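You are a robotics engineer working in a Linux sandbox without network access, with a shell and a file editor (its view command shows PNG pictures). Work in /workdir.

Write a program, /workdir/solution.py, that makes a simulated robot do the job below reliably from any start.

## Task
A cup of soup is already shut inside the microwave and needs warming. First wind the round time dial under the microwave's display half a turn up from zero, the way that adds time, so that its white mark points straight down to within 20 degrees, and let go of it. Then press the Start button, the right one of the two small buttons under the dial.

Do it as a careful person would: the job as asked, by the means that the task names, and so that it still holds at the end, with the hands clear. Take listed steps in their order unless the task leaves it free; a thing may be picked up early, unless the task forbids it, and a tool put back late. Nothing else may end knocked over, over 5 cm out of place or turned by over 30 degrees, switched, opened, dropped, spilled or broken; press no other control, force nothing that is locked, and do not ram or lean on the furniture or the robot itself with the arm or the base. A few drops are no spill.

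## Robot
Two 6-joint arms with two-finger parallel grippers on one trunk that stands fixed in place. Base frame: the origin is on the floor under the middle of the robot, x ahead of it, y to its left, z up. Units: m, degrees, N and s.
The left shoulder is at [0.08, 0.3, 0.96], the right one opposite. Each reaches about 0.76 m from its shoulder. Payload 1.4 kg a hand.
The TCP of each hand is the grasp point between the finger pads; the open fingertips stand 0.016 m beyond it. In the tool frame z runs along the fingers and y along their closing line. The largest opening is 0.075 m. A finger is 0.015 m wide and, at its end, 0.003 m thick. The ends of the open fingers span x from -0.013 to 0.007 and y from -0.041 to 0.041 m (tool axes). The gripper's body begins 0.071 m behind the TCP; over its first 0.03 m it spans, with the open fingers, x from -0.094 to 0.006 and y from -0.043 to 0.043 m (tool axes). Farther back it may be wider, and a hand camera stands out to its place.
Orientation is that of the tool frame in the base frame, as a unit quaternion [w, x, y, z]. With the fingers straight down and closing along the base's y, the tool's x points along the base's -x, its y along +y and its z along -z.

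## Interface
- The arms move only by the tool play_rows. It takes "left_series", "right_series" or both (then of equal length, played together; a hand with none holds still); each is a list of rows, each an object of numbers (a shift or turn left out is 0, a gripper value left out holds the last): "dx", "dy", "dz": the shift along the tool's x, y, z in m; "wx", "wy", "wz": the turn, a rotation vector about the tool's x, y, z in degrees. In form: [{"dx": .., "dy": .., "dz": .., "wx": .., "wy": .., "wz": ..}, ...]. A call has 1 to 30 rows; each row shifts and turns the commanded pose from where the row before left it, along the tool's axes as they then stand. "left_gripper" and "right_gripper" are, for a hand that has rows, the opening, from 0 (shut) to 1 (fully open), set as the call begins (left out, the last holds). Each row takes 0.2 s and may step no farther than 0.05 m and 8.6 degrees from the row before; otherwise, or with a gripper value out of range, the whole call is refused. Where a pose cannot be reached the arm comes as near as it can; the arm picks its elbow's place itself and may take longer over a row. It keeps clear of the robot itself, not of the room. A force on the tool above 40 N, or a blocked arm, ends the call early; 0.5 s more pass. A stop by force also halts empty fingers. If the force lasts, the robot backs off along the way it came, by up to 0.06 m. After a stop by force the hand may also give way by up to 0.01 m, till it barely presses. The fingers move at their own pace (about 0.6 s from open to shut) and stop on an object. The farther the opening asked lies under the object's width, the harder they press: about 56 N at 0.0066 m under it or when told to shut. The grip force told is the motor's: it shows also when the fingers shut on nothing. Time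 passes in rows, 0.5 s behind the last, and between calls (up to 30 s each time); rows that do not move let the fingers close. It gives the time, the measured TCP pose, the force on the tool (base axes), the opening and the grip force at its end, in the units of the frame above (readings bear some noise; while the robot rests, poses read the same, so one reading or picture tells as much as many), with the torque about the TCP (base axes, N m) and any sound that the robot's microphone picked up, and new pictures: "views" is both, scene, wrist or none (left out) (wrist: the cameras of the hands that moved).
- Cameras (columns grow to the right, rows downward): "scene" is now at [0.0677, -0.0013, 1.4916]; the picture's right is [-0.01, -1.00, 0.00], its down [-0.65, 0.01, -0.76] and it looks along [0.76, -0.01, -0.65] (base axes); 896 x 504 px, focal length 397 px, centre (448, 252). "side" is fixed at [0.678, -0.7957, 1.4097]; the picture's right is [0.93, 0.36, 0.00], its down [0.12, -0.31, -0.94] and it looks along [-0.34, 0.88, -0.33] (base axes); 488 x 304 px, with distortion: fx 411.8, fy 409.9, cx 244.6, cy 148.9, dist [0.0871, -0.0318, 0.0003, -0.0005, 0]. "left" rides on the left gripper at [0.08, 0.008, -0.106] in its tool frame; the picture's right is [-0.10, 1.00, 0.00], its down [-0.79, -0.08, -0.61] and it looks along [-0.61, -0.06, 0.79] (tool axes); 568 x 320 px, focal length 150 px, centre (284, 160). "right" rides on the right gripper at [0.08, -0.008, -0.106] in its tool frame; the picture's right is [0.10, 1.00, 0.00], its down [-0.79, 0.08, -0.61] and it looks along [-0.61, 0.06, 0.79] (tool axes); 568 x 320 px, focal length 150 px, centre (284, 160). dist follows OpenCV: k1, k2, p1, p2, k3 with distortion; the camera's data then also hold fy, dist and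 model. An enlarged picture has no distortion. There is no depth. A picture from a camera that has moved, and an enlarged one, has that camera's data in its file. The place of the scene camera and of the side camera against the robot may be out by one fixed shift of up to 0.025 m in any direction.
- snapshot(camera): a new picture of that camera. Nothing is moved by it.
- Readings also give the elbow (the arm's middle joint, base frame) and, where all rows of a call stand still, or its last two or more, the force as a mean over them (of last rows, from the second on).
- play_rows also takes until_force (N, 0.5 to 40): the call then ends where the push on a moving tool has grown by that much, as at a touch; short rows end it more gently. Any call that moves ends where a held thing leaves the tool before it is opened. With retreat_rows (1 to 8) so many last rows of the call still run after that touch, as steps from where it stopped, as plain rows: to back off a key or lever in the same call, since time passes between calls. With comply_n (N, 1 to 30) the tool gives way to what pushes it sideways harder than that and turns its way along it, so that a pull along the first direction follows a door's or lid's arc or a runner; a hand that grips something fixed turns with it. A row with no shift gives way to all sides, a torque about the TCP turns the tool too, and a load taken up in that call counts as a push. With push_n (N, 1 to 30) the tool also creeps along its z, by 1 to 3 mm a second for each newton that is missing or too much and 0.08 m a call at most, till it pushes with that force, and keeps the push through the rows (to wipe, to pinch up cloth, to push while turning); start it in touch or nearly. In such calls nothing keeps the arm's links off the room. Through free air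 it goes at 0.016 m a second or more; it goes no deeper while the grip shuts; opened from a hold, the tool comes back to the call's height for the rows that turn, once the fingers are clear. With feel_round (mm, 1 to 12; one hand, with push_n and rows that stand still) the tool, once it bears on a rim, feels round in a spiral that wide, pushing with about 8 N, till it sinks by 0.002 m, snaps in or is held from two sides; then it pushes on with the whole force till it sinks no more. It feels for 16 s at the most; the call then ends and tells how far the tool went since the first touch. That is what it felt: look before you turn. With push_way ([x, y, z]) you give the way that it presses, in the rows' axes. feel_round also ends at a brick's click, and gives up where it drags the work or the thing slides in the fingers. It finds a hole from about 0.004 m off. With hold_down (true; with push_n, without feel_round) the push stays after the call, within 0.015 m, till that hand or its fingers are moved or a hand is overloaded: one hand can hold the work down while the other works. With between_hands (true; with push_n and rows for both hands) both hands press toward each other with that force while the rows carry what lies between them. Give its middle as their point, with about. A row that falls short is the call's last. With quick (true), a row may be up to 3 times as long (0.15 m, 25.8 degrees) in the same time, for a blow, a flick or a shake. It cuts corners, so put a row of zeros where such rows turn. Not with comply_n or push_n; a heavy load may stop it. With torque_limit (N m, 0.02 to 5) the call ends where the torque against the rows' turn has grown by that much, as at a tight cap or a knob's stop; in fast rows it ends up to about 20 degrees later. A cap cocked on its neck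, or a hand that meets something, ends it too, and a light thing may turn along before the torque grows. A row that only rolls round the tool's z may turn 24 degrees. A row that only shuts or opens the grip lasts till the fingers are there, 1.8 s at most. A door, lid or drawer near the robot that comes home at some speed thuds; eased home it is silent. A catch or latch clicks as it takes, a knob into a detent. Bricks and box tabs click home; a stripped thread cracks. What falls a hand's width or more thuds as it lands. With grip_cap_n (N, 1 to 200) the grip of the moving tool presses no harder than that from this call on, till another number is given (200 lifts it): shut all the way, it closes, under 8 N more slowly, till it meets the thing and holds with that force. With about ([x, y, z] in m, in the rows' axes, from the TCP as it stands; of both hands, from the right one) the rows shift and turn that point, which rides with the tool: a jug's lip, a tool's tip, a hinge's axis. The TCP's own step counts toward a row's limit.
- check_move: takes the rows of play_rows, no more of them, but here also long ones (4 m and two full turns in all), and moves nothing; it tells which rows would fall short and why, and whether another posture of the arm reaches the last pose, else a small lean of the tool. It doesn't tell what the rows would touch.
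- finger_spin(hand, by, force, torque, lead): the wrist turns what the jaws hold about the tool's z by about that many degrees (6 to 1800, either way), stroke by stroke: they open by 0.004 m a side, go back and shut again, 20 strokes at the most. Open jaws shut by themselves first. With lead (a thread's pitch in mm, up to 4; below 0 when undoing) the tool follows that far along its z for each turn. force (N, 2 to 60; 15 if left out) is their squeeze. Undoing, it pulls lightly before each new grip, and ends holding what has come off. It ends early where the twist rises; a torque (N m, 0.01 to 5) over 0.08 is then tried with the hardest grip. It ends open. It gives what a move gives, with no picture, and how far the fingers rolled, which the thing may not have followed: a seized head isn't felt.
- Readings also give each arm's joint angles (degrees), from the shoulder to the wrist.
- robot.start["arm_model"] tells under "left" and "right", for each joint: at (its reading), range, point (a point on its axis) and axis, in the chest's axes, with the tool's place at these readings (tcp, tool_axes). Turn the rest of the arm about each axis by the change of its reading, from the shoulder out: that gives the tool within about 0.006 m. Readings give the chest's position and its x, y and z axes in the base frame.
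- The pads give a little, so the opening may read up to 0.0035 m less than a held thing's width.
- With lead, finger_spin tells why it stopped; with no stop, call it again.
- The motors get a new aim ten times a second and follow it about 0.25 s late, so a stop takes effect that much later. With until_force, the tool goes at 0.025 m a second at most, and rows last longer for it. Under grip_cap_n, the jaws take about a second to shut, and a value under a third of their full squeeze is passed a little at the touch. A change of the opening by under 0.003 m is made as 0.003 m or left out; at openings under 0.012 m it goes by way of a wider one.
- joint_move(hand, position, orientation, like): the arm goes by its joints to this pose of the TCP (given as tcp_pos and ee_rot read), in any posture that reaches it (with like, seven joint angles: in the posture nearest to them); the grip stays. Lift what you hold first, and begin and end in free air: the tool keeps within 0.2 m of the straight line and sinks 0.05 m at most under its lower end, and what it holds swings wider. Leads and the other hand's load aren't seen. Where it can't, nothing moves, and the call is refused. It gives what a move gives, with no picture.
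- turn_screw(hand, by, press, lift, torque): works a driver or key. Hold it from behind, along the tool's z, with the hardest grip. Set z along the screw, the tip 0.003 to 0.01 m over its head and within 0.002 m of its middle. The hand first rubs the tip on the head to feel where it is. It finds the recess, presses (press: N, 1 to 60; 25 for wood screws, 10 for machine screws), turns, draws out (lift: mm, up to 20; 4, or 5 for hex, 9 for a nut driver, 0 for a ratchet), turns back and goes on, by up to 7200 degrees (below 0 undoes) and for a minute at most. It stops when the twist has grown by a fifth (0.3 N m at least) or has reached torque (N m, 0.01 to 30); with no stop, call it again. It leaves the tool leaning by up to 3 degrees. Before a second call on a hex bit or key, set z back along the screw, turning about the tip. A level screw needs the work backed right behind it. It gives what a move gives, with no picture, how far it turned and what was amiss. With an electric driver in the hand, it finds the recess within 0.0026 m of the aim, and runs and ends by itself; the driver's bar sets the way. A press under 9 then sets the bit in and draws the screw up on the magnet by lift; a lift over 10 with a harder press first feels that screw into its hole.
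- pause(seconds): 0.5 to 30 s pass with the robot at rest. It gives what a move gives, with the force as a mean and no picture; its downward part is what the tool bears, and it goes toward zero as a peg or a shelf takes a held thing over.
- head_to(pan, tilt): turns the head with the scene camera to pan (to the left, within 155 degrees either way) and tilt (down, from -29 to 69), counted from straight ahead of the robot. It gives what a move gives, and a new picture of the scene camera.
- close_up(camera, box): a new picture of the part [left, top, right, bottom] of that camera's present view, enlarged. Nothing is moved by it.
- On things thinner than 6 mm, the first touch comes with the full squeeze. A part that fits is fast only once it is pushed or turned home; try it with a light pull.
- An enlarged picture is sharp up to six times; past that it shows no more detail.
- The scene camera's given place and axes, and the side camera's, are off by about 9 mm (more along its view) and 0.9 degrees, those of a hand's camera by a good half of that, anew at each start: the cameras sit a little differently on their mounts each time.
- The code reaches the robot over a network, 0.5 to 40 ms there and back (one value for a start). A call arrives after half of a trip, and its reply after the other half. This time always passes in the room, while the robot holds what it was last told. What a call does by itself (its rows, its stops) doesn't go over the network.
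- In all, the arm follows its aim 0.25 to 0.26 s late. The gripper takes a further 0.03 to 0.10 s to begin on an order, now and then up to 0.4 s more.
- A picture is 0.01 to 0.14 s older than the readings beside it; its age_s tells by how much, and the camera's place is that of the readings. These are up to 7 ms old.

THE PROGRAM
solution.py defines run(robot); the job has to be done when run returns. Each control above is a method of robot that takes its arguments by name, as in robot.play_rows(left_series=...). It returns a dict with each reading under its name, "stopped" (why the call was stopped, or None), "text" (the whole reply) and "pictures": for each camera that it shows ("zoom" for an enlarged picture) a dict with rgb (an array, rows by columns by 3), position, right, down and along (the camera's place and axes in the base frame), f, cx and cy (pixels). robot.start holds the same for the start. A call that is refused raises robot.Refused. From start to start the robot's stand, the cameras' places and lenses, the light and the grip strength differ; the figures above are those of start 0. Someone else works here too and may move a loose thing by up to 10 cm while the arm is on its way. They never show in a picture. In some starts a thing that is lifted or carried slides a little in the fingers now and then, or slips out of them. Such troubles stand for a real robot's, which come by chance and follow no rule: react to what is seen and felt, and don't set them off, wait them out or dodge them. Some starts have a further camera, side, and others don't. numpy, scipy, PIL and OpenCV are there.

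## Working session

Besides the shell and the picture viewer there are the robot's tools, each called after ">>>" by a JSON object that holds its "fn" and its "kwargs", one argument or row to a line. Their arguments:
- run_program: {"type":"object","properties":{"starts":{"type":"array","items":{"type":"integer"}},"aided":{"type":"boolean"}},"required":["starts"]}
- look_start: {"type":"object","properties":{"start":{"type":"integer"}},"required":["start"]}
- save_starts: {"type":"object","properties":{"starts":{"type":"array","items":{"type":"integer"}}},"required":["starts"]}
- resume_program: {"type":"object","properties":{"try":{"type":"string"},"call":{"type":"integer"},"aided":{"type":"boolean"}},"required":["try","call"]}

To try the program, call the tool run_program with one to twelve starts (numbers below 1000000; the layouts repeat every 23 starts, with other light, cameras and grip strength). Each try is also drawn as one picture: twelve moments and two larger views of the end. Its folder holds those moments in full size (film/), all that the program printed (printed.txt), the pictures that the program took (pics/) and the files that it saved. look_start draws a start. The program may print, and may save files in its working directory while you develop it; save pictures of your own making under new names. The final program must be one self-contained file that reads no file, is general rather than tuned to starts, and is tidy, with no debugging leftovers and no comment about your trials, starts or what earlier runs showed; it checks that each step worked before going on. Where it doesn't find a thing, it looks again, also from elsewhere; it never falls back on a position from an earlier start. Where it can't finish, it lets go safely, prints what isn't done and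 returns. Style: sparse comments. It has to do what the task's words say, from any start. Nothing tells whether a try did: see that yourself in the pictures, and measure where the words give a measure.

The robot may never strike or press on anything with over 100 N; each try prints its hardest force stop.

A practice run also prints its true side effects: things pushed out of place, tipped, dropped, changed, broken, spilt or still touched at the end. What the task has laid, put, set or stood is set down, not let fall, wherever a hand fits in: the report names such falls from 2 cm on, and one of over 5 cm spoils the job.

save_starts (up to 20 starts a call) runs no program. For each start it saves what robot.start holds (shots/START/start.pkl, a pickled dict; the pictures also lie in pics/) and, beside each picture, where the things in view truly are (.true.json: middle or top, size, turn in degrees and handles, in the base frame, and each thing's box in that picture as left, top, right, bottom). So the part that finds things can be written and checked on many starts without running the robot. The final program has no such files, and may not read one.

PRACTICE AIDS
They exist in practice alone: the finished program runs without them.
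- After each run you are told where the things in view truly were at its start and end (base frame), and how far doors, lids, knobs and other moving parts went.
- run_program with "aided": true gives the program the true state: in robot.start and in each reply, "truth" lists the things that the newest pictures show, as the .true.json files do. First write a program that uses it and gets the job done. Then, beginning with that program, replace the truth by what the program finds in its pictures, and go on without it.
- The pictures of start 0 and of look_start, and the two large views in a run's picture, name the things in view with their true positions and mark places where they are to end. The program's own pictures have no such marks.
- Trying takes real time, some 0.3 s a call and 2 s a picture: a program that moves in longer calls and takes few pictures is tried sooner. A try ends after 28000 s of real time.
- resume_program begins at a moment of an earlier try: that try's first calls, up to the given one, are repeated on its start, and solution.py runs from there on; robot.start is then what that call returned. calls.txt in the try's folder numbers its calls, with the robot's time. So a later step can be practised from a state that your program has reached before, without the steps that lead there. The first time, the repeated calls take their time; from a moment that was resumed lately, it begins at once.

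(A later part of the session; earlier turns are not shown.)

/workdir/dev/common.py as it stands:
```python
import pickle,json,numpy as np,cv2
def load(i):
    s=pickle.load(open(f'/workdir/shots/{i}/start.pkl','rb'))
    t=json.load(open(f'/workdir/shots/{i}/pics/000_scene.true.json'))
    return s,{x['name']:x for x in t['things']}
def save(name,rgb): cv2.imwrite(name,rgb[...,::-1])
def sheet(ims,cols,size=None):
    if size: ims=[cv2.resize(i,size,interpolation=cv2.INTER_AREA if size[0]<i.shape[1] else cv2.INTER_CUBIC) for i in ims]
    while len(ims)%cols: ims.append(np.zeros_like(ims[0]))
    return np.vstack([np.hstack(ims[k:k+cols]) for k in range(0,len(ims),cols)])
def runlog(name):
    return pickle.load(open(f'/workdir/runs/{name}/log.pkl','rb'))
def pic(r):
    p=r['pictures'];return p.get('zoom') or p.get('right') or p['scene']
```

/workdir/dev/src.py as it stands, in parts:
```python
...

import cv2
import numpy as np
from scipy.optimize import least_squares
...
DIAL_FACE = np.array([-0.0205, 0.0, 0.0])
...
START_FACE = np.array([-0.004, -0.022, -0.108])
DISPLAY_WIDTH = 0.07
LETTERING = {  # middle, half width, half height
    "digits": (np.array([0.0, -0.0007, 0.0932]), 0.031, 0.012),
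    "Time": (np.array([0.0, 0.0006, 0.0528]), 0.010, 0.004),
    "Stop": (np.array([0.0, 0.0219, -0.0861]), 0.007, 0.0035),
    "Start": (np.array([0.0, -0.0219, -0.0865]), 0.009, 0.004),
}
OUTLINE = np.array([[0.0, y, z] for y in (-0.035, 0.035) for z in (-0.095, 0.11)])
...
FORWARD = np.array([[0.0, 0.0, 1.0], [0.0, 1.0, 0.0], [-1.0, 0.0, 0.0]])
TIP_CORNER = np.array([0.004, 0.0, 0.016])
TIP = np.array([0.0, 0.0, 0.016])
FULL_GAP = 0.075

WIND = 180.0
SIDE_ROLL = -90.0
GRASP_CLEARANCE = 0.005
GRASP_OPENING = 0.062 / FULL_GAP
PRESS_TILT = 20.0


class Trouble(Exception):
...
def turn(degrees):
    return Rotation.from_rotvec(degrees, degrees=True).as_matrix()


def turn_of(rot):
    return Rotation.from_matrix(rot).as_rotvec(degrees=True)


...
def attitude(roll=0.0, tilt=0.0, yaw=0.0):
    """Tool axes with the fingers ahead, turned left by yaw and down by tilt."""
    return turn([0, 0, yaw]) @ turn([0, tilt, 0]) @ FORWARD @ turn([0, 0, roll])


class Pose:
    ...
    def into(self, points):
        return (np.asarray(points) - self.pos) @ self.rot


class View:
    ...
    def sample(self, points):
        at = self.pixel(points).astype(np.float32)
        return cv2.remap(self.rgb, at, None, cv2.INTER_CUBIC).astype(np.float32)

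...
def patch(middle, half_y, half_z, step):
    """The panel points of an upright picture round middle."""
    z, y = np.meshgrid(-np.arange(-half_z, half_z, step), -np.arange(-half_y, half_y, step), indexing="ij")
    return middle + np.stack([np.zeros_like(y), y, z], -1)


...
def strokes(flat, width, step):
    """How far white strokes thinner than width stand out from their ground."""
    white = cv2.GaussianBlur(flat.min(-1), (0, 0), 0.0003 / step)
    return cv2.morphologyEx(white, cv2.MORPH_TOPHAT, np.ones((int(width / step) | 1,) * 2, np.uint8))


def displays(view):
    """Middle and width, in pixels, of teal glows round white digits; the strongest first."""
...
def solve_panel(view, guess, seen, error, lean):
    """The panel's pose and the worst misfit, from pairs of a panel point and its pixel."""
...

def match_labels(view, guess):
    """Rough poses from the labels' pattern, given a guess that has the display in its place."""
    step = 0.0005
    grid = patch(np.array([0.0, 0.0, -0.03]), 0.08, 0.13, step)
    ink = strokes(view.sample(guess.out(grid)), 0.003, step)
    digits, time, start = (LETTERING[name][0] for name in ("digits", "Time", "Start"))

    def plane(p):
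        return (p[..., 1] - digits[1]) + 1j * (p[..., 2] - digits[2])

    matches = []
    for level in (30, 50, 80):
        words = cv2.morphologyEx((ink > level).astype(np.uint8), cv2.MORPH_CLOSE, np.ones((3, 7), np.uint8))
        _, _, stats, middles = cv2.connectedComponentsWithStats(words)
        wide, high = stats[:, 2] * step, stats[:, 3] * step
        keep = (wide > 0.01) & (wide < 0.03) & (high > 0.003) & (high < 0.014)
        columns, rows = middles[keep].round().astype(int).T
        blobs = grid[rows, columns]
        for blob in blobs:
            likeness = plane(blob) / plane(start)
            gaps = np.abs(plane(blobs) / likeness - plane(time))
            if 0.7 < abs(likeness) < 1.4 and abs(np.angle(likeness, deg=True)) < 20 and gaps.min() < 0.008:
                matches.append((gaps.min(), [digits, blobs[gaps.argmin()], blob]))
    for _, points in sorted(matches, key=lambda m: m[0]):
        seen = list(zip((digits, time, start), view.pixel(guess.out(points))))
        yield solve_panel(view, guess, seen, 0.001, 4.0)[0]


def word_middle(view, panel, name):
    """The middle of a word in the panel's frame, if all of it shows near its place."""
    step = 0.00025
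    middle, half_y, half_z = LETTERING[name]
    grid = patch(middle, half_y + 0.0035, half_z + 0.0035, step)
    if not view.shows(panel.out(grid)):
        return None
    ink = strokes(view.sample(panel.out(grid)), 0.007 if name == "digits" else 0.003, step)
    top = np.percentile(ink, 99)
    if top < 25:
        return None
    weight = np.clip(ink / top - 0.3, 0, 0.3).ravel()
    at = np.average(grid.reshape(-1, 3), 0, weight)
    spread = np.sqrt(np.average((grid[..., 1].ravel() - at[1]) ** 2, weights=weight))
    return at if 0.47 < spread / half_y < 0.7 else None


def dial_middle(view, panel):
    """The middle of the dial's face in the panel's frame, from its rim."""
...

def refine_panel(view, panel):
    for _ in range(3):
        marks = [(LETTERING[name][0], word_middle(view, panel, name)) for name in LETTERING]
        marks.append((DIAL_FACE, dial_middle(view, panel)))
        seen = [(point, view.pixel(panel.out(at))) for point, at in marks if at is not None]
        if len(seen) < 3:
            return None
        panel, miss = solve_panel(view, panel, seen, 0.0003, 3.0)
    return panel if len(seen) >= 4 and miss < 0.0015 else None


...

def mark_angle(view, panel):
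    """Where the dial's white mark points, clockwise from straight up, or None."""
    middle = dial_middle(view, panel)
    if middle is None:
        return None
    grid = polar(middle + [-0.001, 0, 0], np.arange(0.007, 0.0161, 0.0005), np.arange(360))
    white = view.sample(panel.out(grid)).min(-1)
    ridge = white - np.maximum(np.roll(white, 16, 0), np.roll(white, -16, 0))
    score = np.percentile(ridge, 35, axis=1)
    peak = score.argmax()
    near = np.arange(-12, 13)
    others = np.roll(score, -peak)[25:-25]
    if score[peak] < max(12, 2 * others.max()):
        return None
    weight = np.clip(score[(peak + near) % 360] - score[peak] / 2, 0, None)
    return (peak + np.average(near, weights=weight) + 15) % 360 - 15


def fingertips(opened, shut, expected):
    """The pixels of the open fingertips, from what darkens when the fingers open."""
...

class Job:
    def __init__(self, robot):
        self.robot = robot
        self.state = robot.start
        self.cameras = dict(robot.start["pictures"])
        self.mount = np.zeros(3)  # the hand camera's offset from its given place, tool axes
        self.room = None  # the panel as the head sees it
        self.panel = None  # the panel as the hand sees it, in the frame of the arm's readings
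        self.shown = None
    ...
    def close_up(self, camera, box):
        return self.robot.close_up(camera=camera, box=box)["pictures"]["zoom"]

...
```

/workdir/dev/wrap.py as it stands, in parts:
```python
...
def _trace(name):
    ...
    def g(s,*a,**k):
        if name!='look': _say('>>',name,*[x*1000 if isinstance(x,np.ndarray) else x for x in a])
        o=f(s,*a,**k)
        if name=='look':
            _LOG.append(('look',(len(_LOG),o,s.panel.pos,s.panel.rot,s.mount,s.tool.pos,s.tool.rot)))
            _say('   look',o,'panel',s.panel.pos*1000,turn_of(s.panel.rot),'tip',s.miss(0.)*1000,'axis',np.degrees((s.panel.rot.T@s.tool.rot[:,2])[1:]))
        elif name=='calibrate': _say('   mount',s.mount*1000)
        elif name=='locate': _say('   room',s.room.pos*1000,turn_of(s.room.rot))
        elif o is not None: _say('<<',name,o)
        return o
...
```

>>> {"fn": "run_program", "kwargs": {
  "starts": [1],
  "aided": true
}}

```text
start 1: the program ran to its end; ended at 48 s after 35 calls; force stops 0; side effects: none; picture: runs/006_start1/film.png
truly, at the start (base frame, m): microwave time dial middle [0.601, -0.069, 1.057], turned to 0.0 degrees (shut 0.0, open 330.0); microwave start button middle [0.61, -0.091, 0.949], slid to -0.0 (shut 0.0, open 0.002); slice of bread middle [0.477, -0.27, 0.907]; slice of bread middle [0.477, -0.42, 0.907]; toaster browning dial middle [0.66, -0.31, 0.938], turned to 100.0 degrees (shut 0.0, open 250.0); toaster cancel button middle [0.663, -0.25, 0.938], slid to -0.0 (shut 0.0, open 0.002); panino roll middle [0.482, -0.629, 0.914]; microwave door middle [0.626, 0.176, 1.051], turned to 0.0 degrees (shut 0.0, open 100.0); microwave stop button middle [0.61, -0.047, 0.949], slid to -0.0 (shut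 0.0, open 0.002); right pan cupboard door middle [0.4, -0.199, 0.484], turned to 0.0 degrees (shut 0.0, open 100.0); left pan cupboard door middle [0.4, 0.199, 0.484], turned to 0.0 degrees (shut 0.0, open 100.0)
truly, at the end (base frame, m): microwave time dial middle [0.601, -0.069, 1.057], turned to 180.7 degrees (shut 0.0, open 330.0); microwave start button middle [0.61, -0.091, 0.949], slid to -0.0 (shut 0.0, open 0.002); microwave stop button middle [0.61, -0.047, 0.949], slid to -0.0 (shut 0.0, open 0.002); slice of bread middle [0.477, -0.27, 0.907]; toaster cancel button middle [0.663, -0.25, 0.938], slid to -0.0 (shut 0.0, open 0.002); toaster browning dial middle [0.66, -0.31, 0.938], turned to 100.0 degrees (shut 0.0, open 250.0); microwave door middle [0.626, 0.176, 1.051], turned to 0.0 degrees (shut 0.0, open 100.0); toaster lever middle [0.769, -0.28, 1.026], slid to -0.0 (shut 0.0, open 0.076); toaster middle [0.8, -0.28, 0.995], turned -90.0 degrees; slice of bread middle [0.477, -0.42, 0.907]; coffee cup middle [0.793, 0.171, 0.985], turned 166.0 degrees; microwave turntable middle [0.807, 0.167, 0.948], turned to 255.7 degrees (shut 0.0, open 90.0); left pan cupboard door middle [0.4, 0.199, 0.484], turned to 0.0 degrees (shut 0.0, open 100.0)
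truly, parts that move: microwave time dial turns from 0 (shut) to 330 (open) degrees: 0 at the start, 0 to 182.4 on the way, 180.7 at the end; microwave start button slides from 0 (shut) to 2 (open) mm: -0 at the start, -0 to 0.9 on the way, -0 at the end; toaster browning dial turns from 0 (shut) to 250 (open) degrees: 100 at the start, 100 to 100 on the way, 100 at the end; toaster cancel button slides from 0 (shut) to 2 (open) mm: -0 at the start, -0 to -0 on the way, -0 at the end; microwave door turns from 0 (shut) to 100 (open) degrees: 0 at the start, 0 to 0 on the way, 0 at the end; microwave stop button slides from 0 (shut) to 2 (open) mm: -0 at the start, -0 to -0 on the way, -0 at the end; right pan cupboard door turns from 0 (shut) to 100 (open) degrees: 0 at the start, 0 to 0 on the way, 0 at the end; left pan cupboard door turns from 0 (shut) to 100 (open) degrees: 0 at the start, 0 to 0 on the way, 0 at the end
```

```bash
cd /workdir/runs/006_start1; cut -c1-330 trace.txt | grep -v close_up | tail -n +23; cd ../../dev; python3 -c "
from common import *
st,L=runlog('006_start1')
ims=[o['pictures'].get('scene') or o['pictures']['zoom'] for n,o in L if n!='look' and o.get('pictures')]
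ims=[p['rgb'] for p in ims[-9:]]
save('z.png',sheet(ims,3,(560,315)))"
```

```text
17 play_rows {'right_series': 5} t 16.4 p [0.5911, -0.0681, 1.0558] F [-4.5, -2.7, 0.1] T [0.07, -0.05, -0.02] gap 0.0624 0.0 j7 -90.6
   look True panel [ 611.9  -68.6 1055.8] [ 4.3 -0.3 -1.1] tip [-4.8  0.2  0.2] axis [0.3 0.4]
<< steer True
20 play_rows {'right_series': 5, 'right_gripper': 0.0} t 18.2 p [0.5916, -0.0679, 1.0562] F [-4.4, -3.0, 0.7] T [0.08, 0.02, 0.06] gap 0.041 56.1 j7 -90.4
21 play_rows {'right_series': 29} t 24.6 p [0.5925, -0.0734, 1.0619] F [-9.5, -3.7, 6.1] T [-0.21, 1.01, -0.04] gap 0.041 55.7 j7 91.9 heard: click, click, click, click
22 play_rows {'right_series': 5, 'right_gripper': 1.0} t 26.3 p [0.5927, -0.0684, 1.0566] F [-2.3, -0.4, 1.7] T [-0.04, 0.05, -0.03] gap 0.0749 0.0 j7 92.1
>> back_off 0.07
23 play_rows {'right_series': 6} t 28.0 p [0.5313, -0.0668, 1.0536] F [4.4, 1.3, -0.7] T [-0.03, 0.05, 0.05] gap 0.0749 0.1 j7 92.3
24 play_rows {'right_series': 28} t 34.1 p [0.5288, -0.0696, 1.0627] F [0.2, 1.3, 0.9] T [0.1, -0.03, -0.04] gap 0.0749 0.0 j7 -89.5
>> read_dial
>> hover [-70.   0.   0.] 0
25 play_rows {'right_series': 2, 'right_gripper': 0.8266666666666667} t 35.0 p [0.526, -0.0663, 1.0564] F [0.1, -1.5, 1.9] T [-0.02, 0.03, 0.0] gap 0.062 0.0 j7 -90.0
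   look True panel [ 611.7  -67.4 1055.1] [ 4.6 -0.3 -0.8] tip [-69.7  -0.    1.8] axis [ 0.1 -0. ]
<< read_dial 183.26648234701844
>> press_start
>> hover [ -54.  -22. -108.] 20.0
28 play_rows {'right_series': 6, 'right_gripper': 0.0} t 36.8 p [0.5373, -0.0906, 0.9479] F [-2.4, -3.1, 2.6] T [-0.03, 0.0, 0.03] gap 0.0 43.3 j7 -75.9
   look True panel [ 612.7  -75.  1057.8] [ 3.6 -0.5 -0.5] tip [ -61.1  -23.3 -113.5] axis [ -0.4 -19.6]
>> steer [ -16.  -22. -108.] 20.0 [0.005, 0.003, 0.002]
31 play_rows {'right_series': 7} t 38.8 p [0.584, -0.0888, 0.9545] F [-5.2, -3.1, -0.2] T [0.06, -0.06, -0.03] gap 0.0 42.8 j7 -76.6
   look True panel [ 612.3  -73.8 1057.9] [ 3.  -0.2 -1.2] tip [ -13.3  -20.8 -107.7] axis [  0.5 -19.2]
<< steer True
34 snapshot {'camera': 'scene'}
35 play_rows {'right_series': 14, 'until_force': 12, 'views': 'both'} t 40.8 p [0.5918, -0.0881, 0.9551] F [-0.4, 1.7, -0.2] T [-0.01, 0.02, -0.03] gap 0.0 42.8 j7 -76.6 heard: click stopped in row 7 (right hand): the force on the tool changed by as much as was asked; the commanded pose now lies on the row's line, as far along a
>> back_off 0.06
36 play_rows {'right_series': 5} t 42.4 p [0.5405, -0.0884, 0.953] F [2.6, 1.1, -1.1] T [-0.02, 0.02, 0.02] gap 0.0 42.9 j7 -74.9
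37 pause {'seconds': 2} t 44.9 p [0.5404, -0.0884, 0.953] F [2.3, 1.6, -1.9] T [-0.03, 0.03, 0.1] gap 0.0 42.7 j7 -74.9
38 snapshot {'camera': 'scene'}
40 pause {'seconds': 2} t 47.5 p [0.5403, -0.0884, 0.9531] F [2.9, 1.7, -2.8] T [-0.05, 0.04, 0.04] gap 0.0 43.1 j7 -74.9
41 snapshot {'camera': 'scene'}
```

View /workdir/dev/z.png

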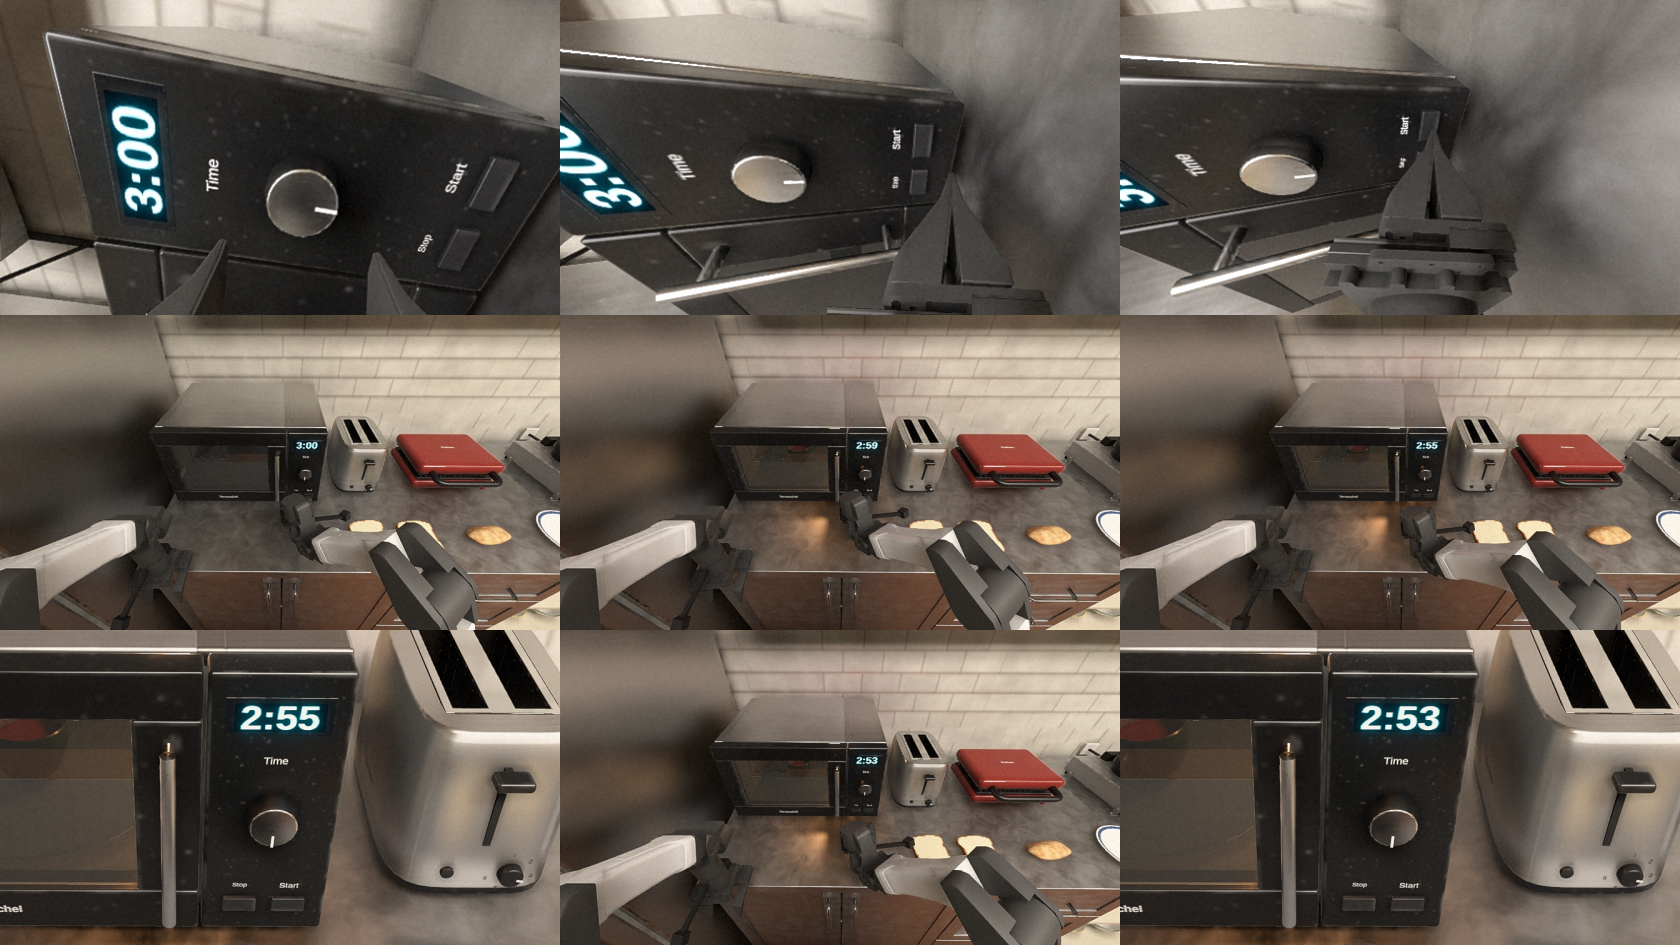

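```bash
cd /workdir/dev; python3 - <<'E'
s=open('src.py').read()
def rep(a,b):
    global s
    assert s.count(a)==1,a
    s=s.replace(a,b)
def between(a,b,new):
    global s
    i=s.index(a);j=s.index(b,i) if b else len(s)
    s=s[:i]+new+s[j:]
rep('TIP_CORNER = np.array([0.004,','TIP_CORNER = np.array([0.007,')
rep('middle + [-0.001, 0, 0]','middle + [-0.002, 0, 0]')
rep('''FULL_GAP = 0.075
''','''WRIST_AXIS = np.array([-0.044, 0.0, 0.0])
FULL_GAP = 0.075
''')
rep('''PRESS_TILT = 20.0
''','''GRASP_WIDTHS = (0.034, 0.047)
PRESS_TILT = 20.0
PRESS_FORCES = (16, 24, 32, 37)
''')
between('def match_labels','def word_middle','''def match_labels(view, guess):
    """Rough poses from pairs of words that lie like "Time" and "Start", the likeliest first."""
    step = 0.0005
    grid = patch(np.array([0.0, 0.0, -0.017]), 0.085, 0.135, step)
    ink = strokes(view.sample(guess.out(grid)), 0.003, step)
    labels = np.array([LETTERING["Time"][0], LETTERING["Start"][0]])
    span = complex(*(labels[1] - labels[0])[1:])
    matches = []
    for level in (30, 50, 80):
        words = cv2.morphologyEx((ink > level).astype(np.uint8), cv2.MORPH_CLOSE, np.ones((3, 7), np.uint8))
        _, _, stats, middles = cv2.connectedComponentsWithStats(words)
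        wide, high = stats[:, 2] * step, stats[:, 3] * step
        keep = (wide > 0.012) & (wide < 0.03) & (high > 0.003) & (high < 0.013)
        columns, rows = middles[keep].round().astype(int).T
        for pair in permutations(grid[rows, columns], 2):
            likeness = complex(*(pair[1] - pair[0])[1:]) / span
            if 0.72 < abs(likeness) < 1.38 and abs(np.angle(likeness, deg=True)) < 15:
                matches.append((np.abs(pair - labels).sum(), pair))
    for _, pair in sorted(matches, key=lambda m: m[0])[:20]:
        yield solve_panel(view, guess, zip(labels, view.pixel(guess.out(pair))), 0.001, 4.0)[0]


''')
rep('''    spread = np.sqrt(np.average((grid[..., 1].ravel() - at[1]) ** 2, weights=weight))
    return at if 0.47 < spread / half_y < 0.7 else None
''','''    across = grid[..., 1].ravel()
    spread = np.sqrt(np.average((across - at[1]) ** 2, weights=weight))
    if name == "digits":  # their ink changes with the time shown, their ends hardly
        at[1] = np.percentile(across[weight > 0.2], [1, 99]).mean()
    return at if 0.47 < spread / half_y < 0.7 else None
''')
between('def refine_panel','def mark_angle','''def refine_panel(view, panel, least):
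    """The pose fitted to the dial and the words, if at least so many of them agree on it."""
    for _ in range(3):
        marks = [(LETTERING[name][0], word_middle(view, panel, name)) for name in LETTERING]
        marks.append((DIAL_FACE, dial_middle(view, panel)))
        seen = [(point, view.pixel(panel.out(at))) for point, at in marks if at is not None]
        if len(seen) < 2:
            return None
        panel, miss = solve_panel(view, panel, seen, 0.0003, 3.0)
    return panel if len(seen) >= least and miss < 0.0015 else None


def find_panel(view, guess, trusted=False):
    """The panel's pose, in the frame that the view's camera is given in, or None."""
    for rough in match_labels(view, guess):
        panel = refine_panel(view, rough, 4)
        if panel:
            return panel
    panel = refine_panel(view, guess, 3) if trusted else None
    return panel if panel and np.linalg.norm(panel.pos - guess.pos) < 0.008 else None


def lit_digits(view, panel):
    middle, half_y, half_z = LETTERING["digits"]
    white = view.sample(panel.out(patch(middle, half_y + 0.004, half_z + 0.003, 0.0005))).min(-1)
    dark, bright = np.percentile(white, [20, 95])
    return np.clip((white - dark) / (bright - dark), 0, 1) if bright - dark > 60 else None


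''')
rep('import cv2\n','from itertools import permutations\n\nimport cv2\n')
between('class Job:',None,'''def tool_pose(state):
    w, x, y, z = state["right_ee_rot"]
    return Pose(state["right_tcp_pos"], Rotation.from_quat([x, y, z, w]).as_matrix())


class Job:
    def __init__(self, robot):
        self.robot = robot
        self.state = robot.start
        self.scene = None  # the head camera's present view
        self.room = None  # the panel as the head sees it
        self.panel = None  # the panel as the hand sees it, in the frame of the arm's readings
        self.shown = None  # the hand's view that gave it
        self.mount = None  # the hand camera's offset from its given place, in tool axes
        self.wound = self.pressed = self.started = False

    @property
    def tool(self):
        return tool_pose(self.state)

    @property
    def tip(self):
        """The fingertips' place in the panel's frame."""
        return self.panel.into(self.tool.out(TIP))

    def follow(self, poses, **options):
        """Plays rows from the measured pose through poses; returns why it stopped, if it did."""
        rows = []
        for a, b in zip([self.tool] + poses, poses):
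            step = [*a.into(b.pos), *turn_of(a.rot.T @ b.rot)]
            rows.append(dict(zip(("dx", "dy", "dz", "wx", "wy", "wz"), map(float, step))))
        for first in range(0, len(rows), 30):
            self.state = self.robot.play_rows(right_series=rows[first:first + 30], **options)
            if self.state["stopped"]:
                return self.state["stopped"]
        return None

    def line(self, pos, rot=None, step=0.025):
        here = self.tool
        spin = np.zeros(3) if rot is None else turn_of(rot @ here.rot.T)
        count = int(max(np.linalg.norm(pos - here.pos) / step, np.linalg.norm(spin) / 7)) + 1
        return [Pose(here.pos + s * (pos - here.pos), turn(s * spin) @ here.rot)
                for s in np.arange(1, count + 1) / count]

    def move(self, pos, rot=None, step=0.025, **options):
        poses = self.line(pos, rot, step)
        stopped = self.follow(poses + poses[-1:], **options)
        if stopped:
            raise Trouble(f"the arm was stopped on its way ({stopped})")
        lean = np.linalg.norm(turn_of(poses[-1].rot @ self.tool.rot.T))
        if np.linalg.norm(self.tool.pos - pos) > 0.035 or lean > 10:
            raise Trouble("the arm did not reach the pose asked for")

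    def roll(self, degrees, pivot, **options):
        """Rolls the hand about its z so that its point pivot truly stays in place."""
        here = self.tool
        error = self.room.rot @ self.panel.rot.T

        def arm(rot):
            return rot @ WRIST_AXIS + error @ rot @ (pivot - WRIST_AXIS)

        count = int(abs(degrees) / 6.5) + 1
        rots = [here.rot @ turn([0, 0, degrees * k / count]) for k in range(1, count + 1)]
        return self.follow([Pose(here.pos + arm(here.rot) - arm(rot), rot) for rot in rots], **options)

    def unroll(self):
        """Rolls back to the side from which the camera sees the panel without glare."""
        across = self.room.rot.T @ self.tool.rot[:, 1]
        self.roll(SIDE_ROLL - np.degrees(np.arctan2(across[2], across[1])), np.zeros(3))

    def grip(self, opening):
        self.follow([self.tool] * 5, right_gripper=opening)
        return self.state["right_finger_gap"]

    def back_off(self, to):
        """Draws the fingertips straight back till they are that far from the panel."""
        way = to + self.tip[0]
        if way > 0.005:
            self.move(self.tool.pos + self.room.rot @ [-way, 0, 0.005], step=0.015)

    def head_close_up(self, points, margin):
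        box = self.scene.box(points, margin)
        return View(self.robot.close_up(camera="scene", box=box)["pictures"]["zoom"])

    def hand_close_up(self, points, margin):
        whole, then, now = View(self.robot.start["pictures"]["right"]), tool_pose(self.robot.start), self.tool
        shift = 0.0 if self.mount is None else now.rot @ self.mount
        whole.camera = Pose(now.out(then.into(whole.camera.pos)) + shift, now.rot @ then.rot.T @ whole.camera.rot)
        return View(self.robot.close_up(camera="right", box=whole.box(points, margin))["pictures"]["zoom"], shift)

    def head_look(self, guess):
        """A close-up of the head camera and the panel's pose in it, or None."""
        view = self.head_close_up(guess.out(OUTLINE), 0.05)
        for yaw in (0, 20, -20):
            panel = find_panel(view, Pose(guess.pos, turn([0, 0, yaw]) @ guess.rot))
            if panel:
                return view, panel
        return None

    def locate(self):
        for pan, tilt in ((0, 40), (-25, 35), (25, 35), (0, 20), (-60, 35), (60, 35), (0, 55)):
            scene = self.scene = View(self.robot.head_to(pan=pan, tilt=tilt)["pictures"]["scene"])
            for pixel, width in displays(scene):
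                ray = scene.ray(pixel)
                reach = scene.f * DISPLAY_WIDTH / width / (ray @ scene.camera.rot[:, 2])
                found = self.head_look(Pose(scene.camera.pos + reach * ray - LETTERING["digits"][0], np.eye(3)))
                if found:
                    inward = found[1].rot[:, 0]
                    yaw = np.degrees(np.arctan2(inward[1], inward[0]))
                    self.room = self.panel = Pose(found[1].pos, turn([0, 0, yaw]))
                    self.shown = None
                    return
        raise Trouble("the microwave's control panel was not found")

    def raise_hand(self):
        x, y, z = self.tool.pos
        clear = self.room.pos[2] - 0.055
        if z < clear:
            self.move(np.array([x, y, clear]))

    def calibrate(self):
        """Finds the hand camera's place from the fingertips, seen against the lit wall."""
        for tilt, yaw in ((20, -10), (12, -20), (28, -25), (5, 0)):
            self.move(self.room.out([-0.2, -0.3, 0.07]), self.room.rot @ attitude(0, tilt, yaw), right_gripper=0.0)
            corners = TIP_CORNER + np.outer([-1, 1], [0, FULL_GAP / 2 + 0.0015, 0])
            shut = self.hand_close_up(self.tool.out(corners), 0.03)
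            if self.grip(1.0) < FULL_GAP - 0.001:
                self.grip(1.0)
            opened, tool = self.hand_close_up(self.tool.out(corners), 0.03), self.tool
            tips = fingertips(opened, shut, opened.pixel(tool.out(corners)))
            if tips is None:
                continue
            fit = least_squares(lambda m: (opened.pixel(tool.out(corners - m)) - tips).ravel(), np.zeros(3),
                                x_scale=0.001)
            if np.linalg.norm(fit.x) < 0.02 and np.abs(fit.fun).max() < 0.015 * opened.f:
                self.mount = fit.x
                return
        raise Trouble("the fingertips could not be made out in the hand camera")

    def look(self, margin):
        """Updates the panel's pose from the hand camera; tells whether it was seen."""
        for spare in (margin, margin + 0.06):
            view = self.hand_close_up(self.panel.out(OUTLINE), spare)
            panel = find_panel(view, self.panel, trusted=self.shown is not None)
            if panel:
                self.panel, self.shown = panel, view
                return True
        return False

    def aim(self, target, tilt):
        """The pose, as read, that puts the fingertips at a panel point and truly square to the panel."""
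        rot = self.room.rot @ attitude(SIDE_ROLL, tilt)
        along = self.panel.rot @ attitude(SIDE_ROLL, tilt)[:, 2]
        rot = turn(np.degrees(np.cross(rot[:, 2], along))) @ rot
        return self.tool.out(TIP) + self.room.rot @ (target - self.tip) - rot @ TIP, rot

    def hover(self, target, tilt, **options):
        """Goes to a place well off the panel and looks, from beside it if need be."""
        for aside in ([0, 0, 0], [-0.02, -0.025, 0.01], [-0.02, 0.02, 0.025], [-0.04, -0.05, 0.03]):
            self.move(*self.aim(target + aside, tilt), **options)
            if self.look(0.04):
                return
        raise Trouble("the hand camera did not find the control panel")

    def steer(self, target, tilt, within):
        """Brings the fingertips to a panel point by sight; tells whether they got there."""
        for attempt in range(7):
            self.move(*self.aim(target, tilt), step=0.008)
            if not self.look(0.015):
                return False
            if np.all(np.abs(self.tip - target) < np.array(within) * (1 if attempt < 4 else 1.4)):
                return True
        return False

    def read_dial(self):
        for place in ([-0.07, 0, 0], [-0.07, -0.02, 0.02], [-0.09, 0.02, -0.01]):
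            self.hover(np.array(place), 0, right_gripper=GRASP_OPENING)
            angle = mark_angle(self.shown, self.panel)
            if angle is None:
                found = self.head_look(self.room)
                angle = found and mark_angle(*found)
            if angle is not None:
                return angle
        raise Trouble("the dial's mark could not be made out")

    def turn_dial(self, degrees):
        """One grip and stroke; nothing is turned unless the fingers sit right on the dial."""
        if not (self.steer(np.array([-0.036, 0, 0]), 0, [0.006, 0.003, 0.005])
                and self.steer(np.array([-GRASP_CLEARANCE, 0, 0]), 0, [0.003, 0.002, 0.004])):
            return
        pivot = self.tool.into(self.panel.out(DIAL_FACE / 2)) * [1, 0, 0]
        if degrees < 0 and self.roll(-degrees, pivot):
            return
        if GRASP_WIDTHS[0] < self.grip(0.0) < GRASP_WIDTHS[1]:
            self.roll(degrees, pivot)
        self.let_go()

    def let_go(self):
        if self.grip(1.0) < GRASP_OPENING * FULL_GAP and self.grip(1.0) < GRASP_WIDTHS[1]:
            raise Trouble("the fingers did not open")

    def wind(self):
        self.wound = False
        for stroke in range(6):
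            rest = WIND - self.read_dial()
            if abs(rest) < (7 if stroke < 3 else 14):
                self.wound = True
                return
            if stroke < 5:
                self.turn_dial(min(rest, 188))
                self.back_off(0.07)
                self.unroll()
        raise Trouble("the dial could not be brought to half a turn")

    def running(self):
        """Tells whether the display counts down."""
        for _ in range(3):
            first = lit_digits(self.head_close_up(self.room.out([LETTERING["digits"][0]]), 0.05), self.room)
            self.state = self.robot.pause(seconds=2)
            second = lit_digits(self.head_close_up(self.room.out([LETTERING["digits"][0]]), 0.05), self.room)
            if first is not None and second is not None:
                return np.sum(np.abs(first - second) > 0.6) > 0.02 * first.sum()
            self.back_off(0.02 - self.tip[0])
        raise Trouble("the display could not be read")

    def press(self, force):
        self.hover(START_FACE + [-0.05, 0, 0], PRESS_TILT, right_gripper=0.0)
        if self.steer(START_FACE + [-0.012, 0, 0], PRESS_TILT, [0.005, 0.003, 0.0025]):
            depth = START_FACE[0] - self.tip[0] + 0.006 + 0.0007 * force
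            self.pressed = True
            self.follow(self.line(self.tool.pos + depth * self.room.rot[:, 0], step=0.003), until_force=force)
        self.back_off(0.06)

    def press_start(self):
        for force in PRESS_FORCES:
            self.press(force)
            self.started = self.running()
            if self.started:
                return
        raise Trouble("the microwave did not start")

    def retire(self):
        self.move(*self.aim(np.array([-0.16, -0.13, 0.03]), 10))

    def work(self):
        self.locate()
        self.started = self.pressed and self.running()
        if not self.started:
            self.raise_hand()
            if self.mount is None:
                self.calibrate()
            self.hover(np.array([-0.12, 0, 0]), 0)
            self.wind()
            self.press_start()
        self.retire()

    def withdraw(self):
        """After a mishap: lets go of the dial, if it is held, and draws the hand away."""
        if self.mount is None:
            return
        try:
            if GRASP_WIDTHS[0] < self.state["right_finger_gap"] < GRASP_WIDTHS[1]:
                self.let_go()
            self.back_off(0.12)
            self.unroll()
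        except (Trouble, self.robot.Refused) as trouble:
            print(f"The hand could not be drawn clear: {trouble}.")


def run(robot):
    job = Job(robot)
    for _ in range(3):
        try:
            job.work()
        except (Trouble, robot.Refused) as trouble:
            print(f"Interrupted: {trouble}.")
            job.withdraw()
        if job.started:
            print("Done: the dial stands at half a turn and the microwave is running.")
            return
    print("Not done: " + ("" if job.wound else "the dial is not set, and ") + "the microwave is not started.")
''')
open('src.py','w').write(s)
w=open('wrap.py').read().replace('s.miss(0.)','s.tip')
open('wrap.py','w').write(w)
E
cat src.py wrap.py > ../solution.py
cat > t1.py <<'E'
from common import *
import src
from src import *
np.set_printoptions(precision=1,suppress=True,linewidth=200)
import time
for i in range(6):
    L=dict(runlog(f'004_start{i}'));T={t['name']:t for t in L['start']['truth']}
    g=Pose(T['microwave time dial']['pivot'],np.eye(3))
    out=[]
    for k in ('scene_zoom','z0.1_0','z0.1_-90','z0.05_-90','zb0.08','zb0.05','wb0.05'):
        v=View(pic(L[k]));t=time.time()
        p=find_panel(v,g)
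        a=p and mark_angle(v,p)
        out.append(f"{k}:{'--' if p is None else ((p.pos-g.pos)*1000).round()} {a and round(a,1)}")
    print(i,*out,round(time.time()-t,2))
# display finder on all saved starts
for i in range(40):
    s,t=load(i);v=View(s['pictures']['scene']);d=displays(v)
    P=np.array(t['microwave time dial']['pivot'])
    if not d: print(i,'none');continue
    px,w=d[0];ray=v.ray(px);X=v.camera.pos+ray*v.f*DISPLAY_WIDTH/w/(ray@v.camera.rot[:,2])-LETTERING['digits'][0]
    print(i,len(d),((X-P)*1000).round(),end='; ')
E
python3 t1.py
```

```text
0 scene_zoom:[-24.  -1.  -2.] 0.2 z0.1_0:[ 2.  0. -8.] None z0.1_-90:[ 1. -2. -4.] -0.9 z0.05_-90:[ 3. -4. -3.] -0.7 zb0.08:[ 4. -4. -1.] -1.2 zb0.05:[ 4. -4. -0.] -1.3 wb0.05:[ 4. -4. -0.] -1.0 0.06
1 scene_zoom:[  1.  -7. -15.] -0.1 z0.1_0:[-1.  2.  2.] 2.2 z0.1_-90:[-4. -2. -2.] -0.2 z0.05_-90:[-3. -3. -1.] -0.3 zb0.08:[-2. -9.  3.] -1.7 zb0.05:[-2. -8.  3.] -2.1 wb0.05:[-3. -8.  3.] -0.2 0.07
2 scene_zoom:[ 3. -8. -7.] -0.3 z0.1_0:-- None z0.1_-90:[16.  6. -1.] -0.2 z0.05_-90:[16.  3. -1.] -0.5 zb0.08:[18. 10. -5.] -1.1 zb0.05:[18. 11. -4.] -1.1 wb0.05:[17. 11. -5.] -1.7 0.08
3 scene_zoom:[ 11.   7. -14.] -0.1 z0.1_0:[ 20.   6. -10.] -0.9 z0.1_-90:[ 21.   9. -12.] 0.1 z0.05_-90:[ 22.   7. -11.] -0.2 zb0.08:[ 20.  14. -18.] -0.9 zb0.05:[ 21.  14. -17.] -1.3 wb0.05:[ 20.  14. -17.] -1.5 0.09
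4 scene_zoom:[19.  5. -4.] -0.1 z0.1_0:-- None z0.1_-90:[ 18.   8. -21.] -1.1 z0.05_-90:[ 18.   5. -19.] -0.9 zb0.08:[ 19.   6. -19.] -0.9 zb0.05:[ 19.   6. -18.] -0.9 wb0.05:[ 19.   6. -18.] 0.1 0.08
5 scene_zoom:[-13.  -8.  -8.] -0.6 z0.1_0:-- None z0.1_-90:-- None z0.05_-90:[12. -2. -9.] -1.1 zb0.08:[12. -5. -8.] -1.1 zb0.05:[12. -4. -7.] -1.4 wb0.05:-- None 0.02
0 2 [ 148.    4. -127.]; 1 1 [-17.  -6.  -5.]; 2 1 [ 20. -12. -14.]; 3 1 [-25.  11.  12.]; 4 1 [-8.  7. 12.]; 5 1 [ 14.  -9. -26.]; 6 1 [ 56.  36. -46.]; 7 1 [-45.  12.   1.]; 8 1 [ 40.  -4. -32.]; 9 1 [ 51.  10. -39.]; 10 1 [ -7. -14.   6.]; 11 1 [ 30. -13. -20.]; 12 1 [-75.  20.  39.]; 13 1 [-18.   1.  -1.]; 14 1 [ 20. -21. -10.]; 15 1 [  8.  13. -14.]; 16 1 [-24.  13.   6.]; 17 1 [ -0. -16. -12.]; 18 1 [-14.  -1.  -7.]; 19 1 [-21.  -9.  15.]; 20 1 [ 16.   1. -13.]; 21 1 [38. -7. -9.]; 22 1 [-6. -1. -6.]; 23 1 [-40.   9.   7.]; 24 1 [ 27.  17. -23.]; 25 1 [ 3. -4. -9.]; 26 1 [-10.  -3.  16.]; 27 1 [20.  4. -5.]; 28 1 [ 22. -17. -16.]; 29 1 [ 9.  7. -7.]; 30 1 [ 6. 15.  1.]; 31 1 [ 2. 13. -9.]; 32 1 [-10.  -0.  -9.]; 33 1 [ 6. -5.  1.]; 34 1 [-20.  -3.   9.]; 35 1 [-19.  22.   2.]; 36 1 [ 32. -18. -25.]; 37 1 [-0. -8. -9.]; 38 1 [ 53. -16. -28.]; 39 1 [ 240.   -9. -189.]; 
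```

```bash
cd /workdir/dev; cat > t2.py <<'E'
from common import *
from src import *
np.set_printoptions(precision=1,suppress=True,linewidth=200)
L=dict(runlog('004_start5'));T={t['name']:t for t in L['start']['truth']}
g=Pose(T['microwave time dial']['pivot'],np.eye(3))
v=View(pic(L['z0.1_-90']))
grid=patch(np.array([0.0, 0.0, -0.017]), 0.085, 0.135, .0005)
flat=v.sample(g.out(grid));ink=strokes(flat,.003,.0005)
ims=[flat.clip(0,255).astype('u1'),np.dstack([(ink>l)*255 for l in (30,50,80)]).astype('u1')]
for r in match_labels(v,g):
    print((r.pos-g.pos)*1000,turn_of(r.rot))
    for it in range(3):
        m=[(LETTERING[n][0],word_middle(v,r,n)) for n in LETTERING]+[(DIAL_FACE,dial_middle(v,r))]
        print('  ',[None if a is None else ((a-p)*1000)[1:] for p,a in m])
        seen=[(p,v.pixel(r.out(a))) for p,a in m if a is not None]
        if len(seen)<2: break
        r,miss=solve_panel(v,r,seen,.0003,3.);print('    ',miss,turn_of(r.rot))
for i in (0,39,12):
    s,t=load(i);w=View(s['pictures']['scene']);px,_=displays(w)[0];u,vv=px.astype(int)
    ims.append(cv2.resize(w.rgb[vv-25:vv+110,u-42:u+43],(340,540),interpolation=cv2.INTER_CUBIC))
save('z.png',np.hstack([cv2.resize(i,(340,540)) for i in ims]))
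E
python3 t2.py
```

```text
[10.4  1.8 -9.6] [-0.8 -0.3  0.1]
   [array([-1.1, -0.6]), array([1.5, 0.4]), array([ 0.6, -0.6]), array([-0.5, -0. ]), array([-1.4,  0.8])]
     0.001717903378592033 [-1.1  0.9  2.9]
   [array([-1.1, -0.3]), array([1.4, 0.2]), array([-0.1,  0.3]), array([-0.3, -0.3]), array([-0.4,  0.1])]
     0.0016750928801882719 [-1.   0.9  3. ]
   [array([-0.9, -0.2]), array([1.6, 0.2]), array([-0. ,  0.4]), array([-0.2, -0.3]), array([-0.2,  0.1])]
     0.0016786760523091226 [-1.1  0.9  3.1]
[11.7  1.3 -9.9] [-0.2 -0.1  0. ]
   [array([0.9, 0.2]), array([2.9, 0.9]), array([ 0.8, -1. ]), array([-0.5, -0. ]), array([-0.4,  1. ])]
     0.0015768389507711653 [-1.1  0.9  2.9]
   [array([-1. , -0.2]), array([1.5, 0.2]), array([-0.1,  0.3]), array([-0.3, -0.3]), array([-0.4,  0. ])]
     0.0016569670391385902 [-1.1  0.9  3.1]
   [array([-0.9, -0.2]), array([1.6, 0.2]), array([-0. ,  0.4]), array([-0.2, -0.3]), array([-0.2,  0.1])]
     0.0016813770473079886 [-1.1  0.9  3.1]
[-36.8  -3.6   8.7] [-4.7 -1.6  0.2]
   [None, array([-2.8,  1.1]), None, array([-0.5, -0. ]), None]
     3.30281377685238e-06 [-3.8 -1.3  0.2]
   [None, array([-2.5,  0.8]), None, array([0., 0.]), None]
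     3.4628443334627196e-06 [-2.9 -1.   0.1]
   [None, array([1.7, 0.4]), None, array([-0., -0.]), None]
     2.245342022867056e-06 [-3.5 -1.2  0.2]
[-29.4  13.2  12.6] [ 7.5  3.4 -0.6]
   [array([-12.4,  -2.3]), array([-1.7,  0.5]), None, None, None]
     0.00014868927992880133 [19.1 10.  -0.3]
   [None, array([0.5, 1.3]), None, array([-3. , -0.3]), None]
     3.9449359472910915e-06 [18.1  9.5 -0.2]
   [None, array([-0.1,  1.1]), None, array([ 1.4, -0. ]), None]
     2.137443618875829e-06 [18.6  9.8 -0.2]
```

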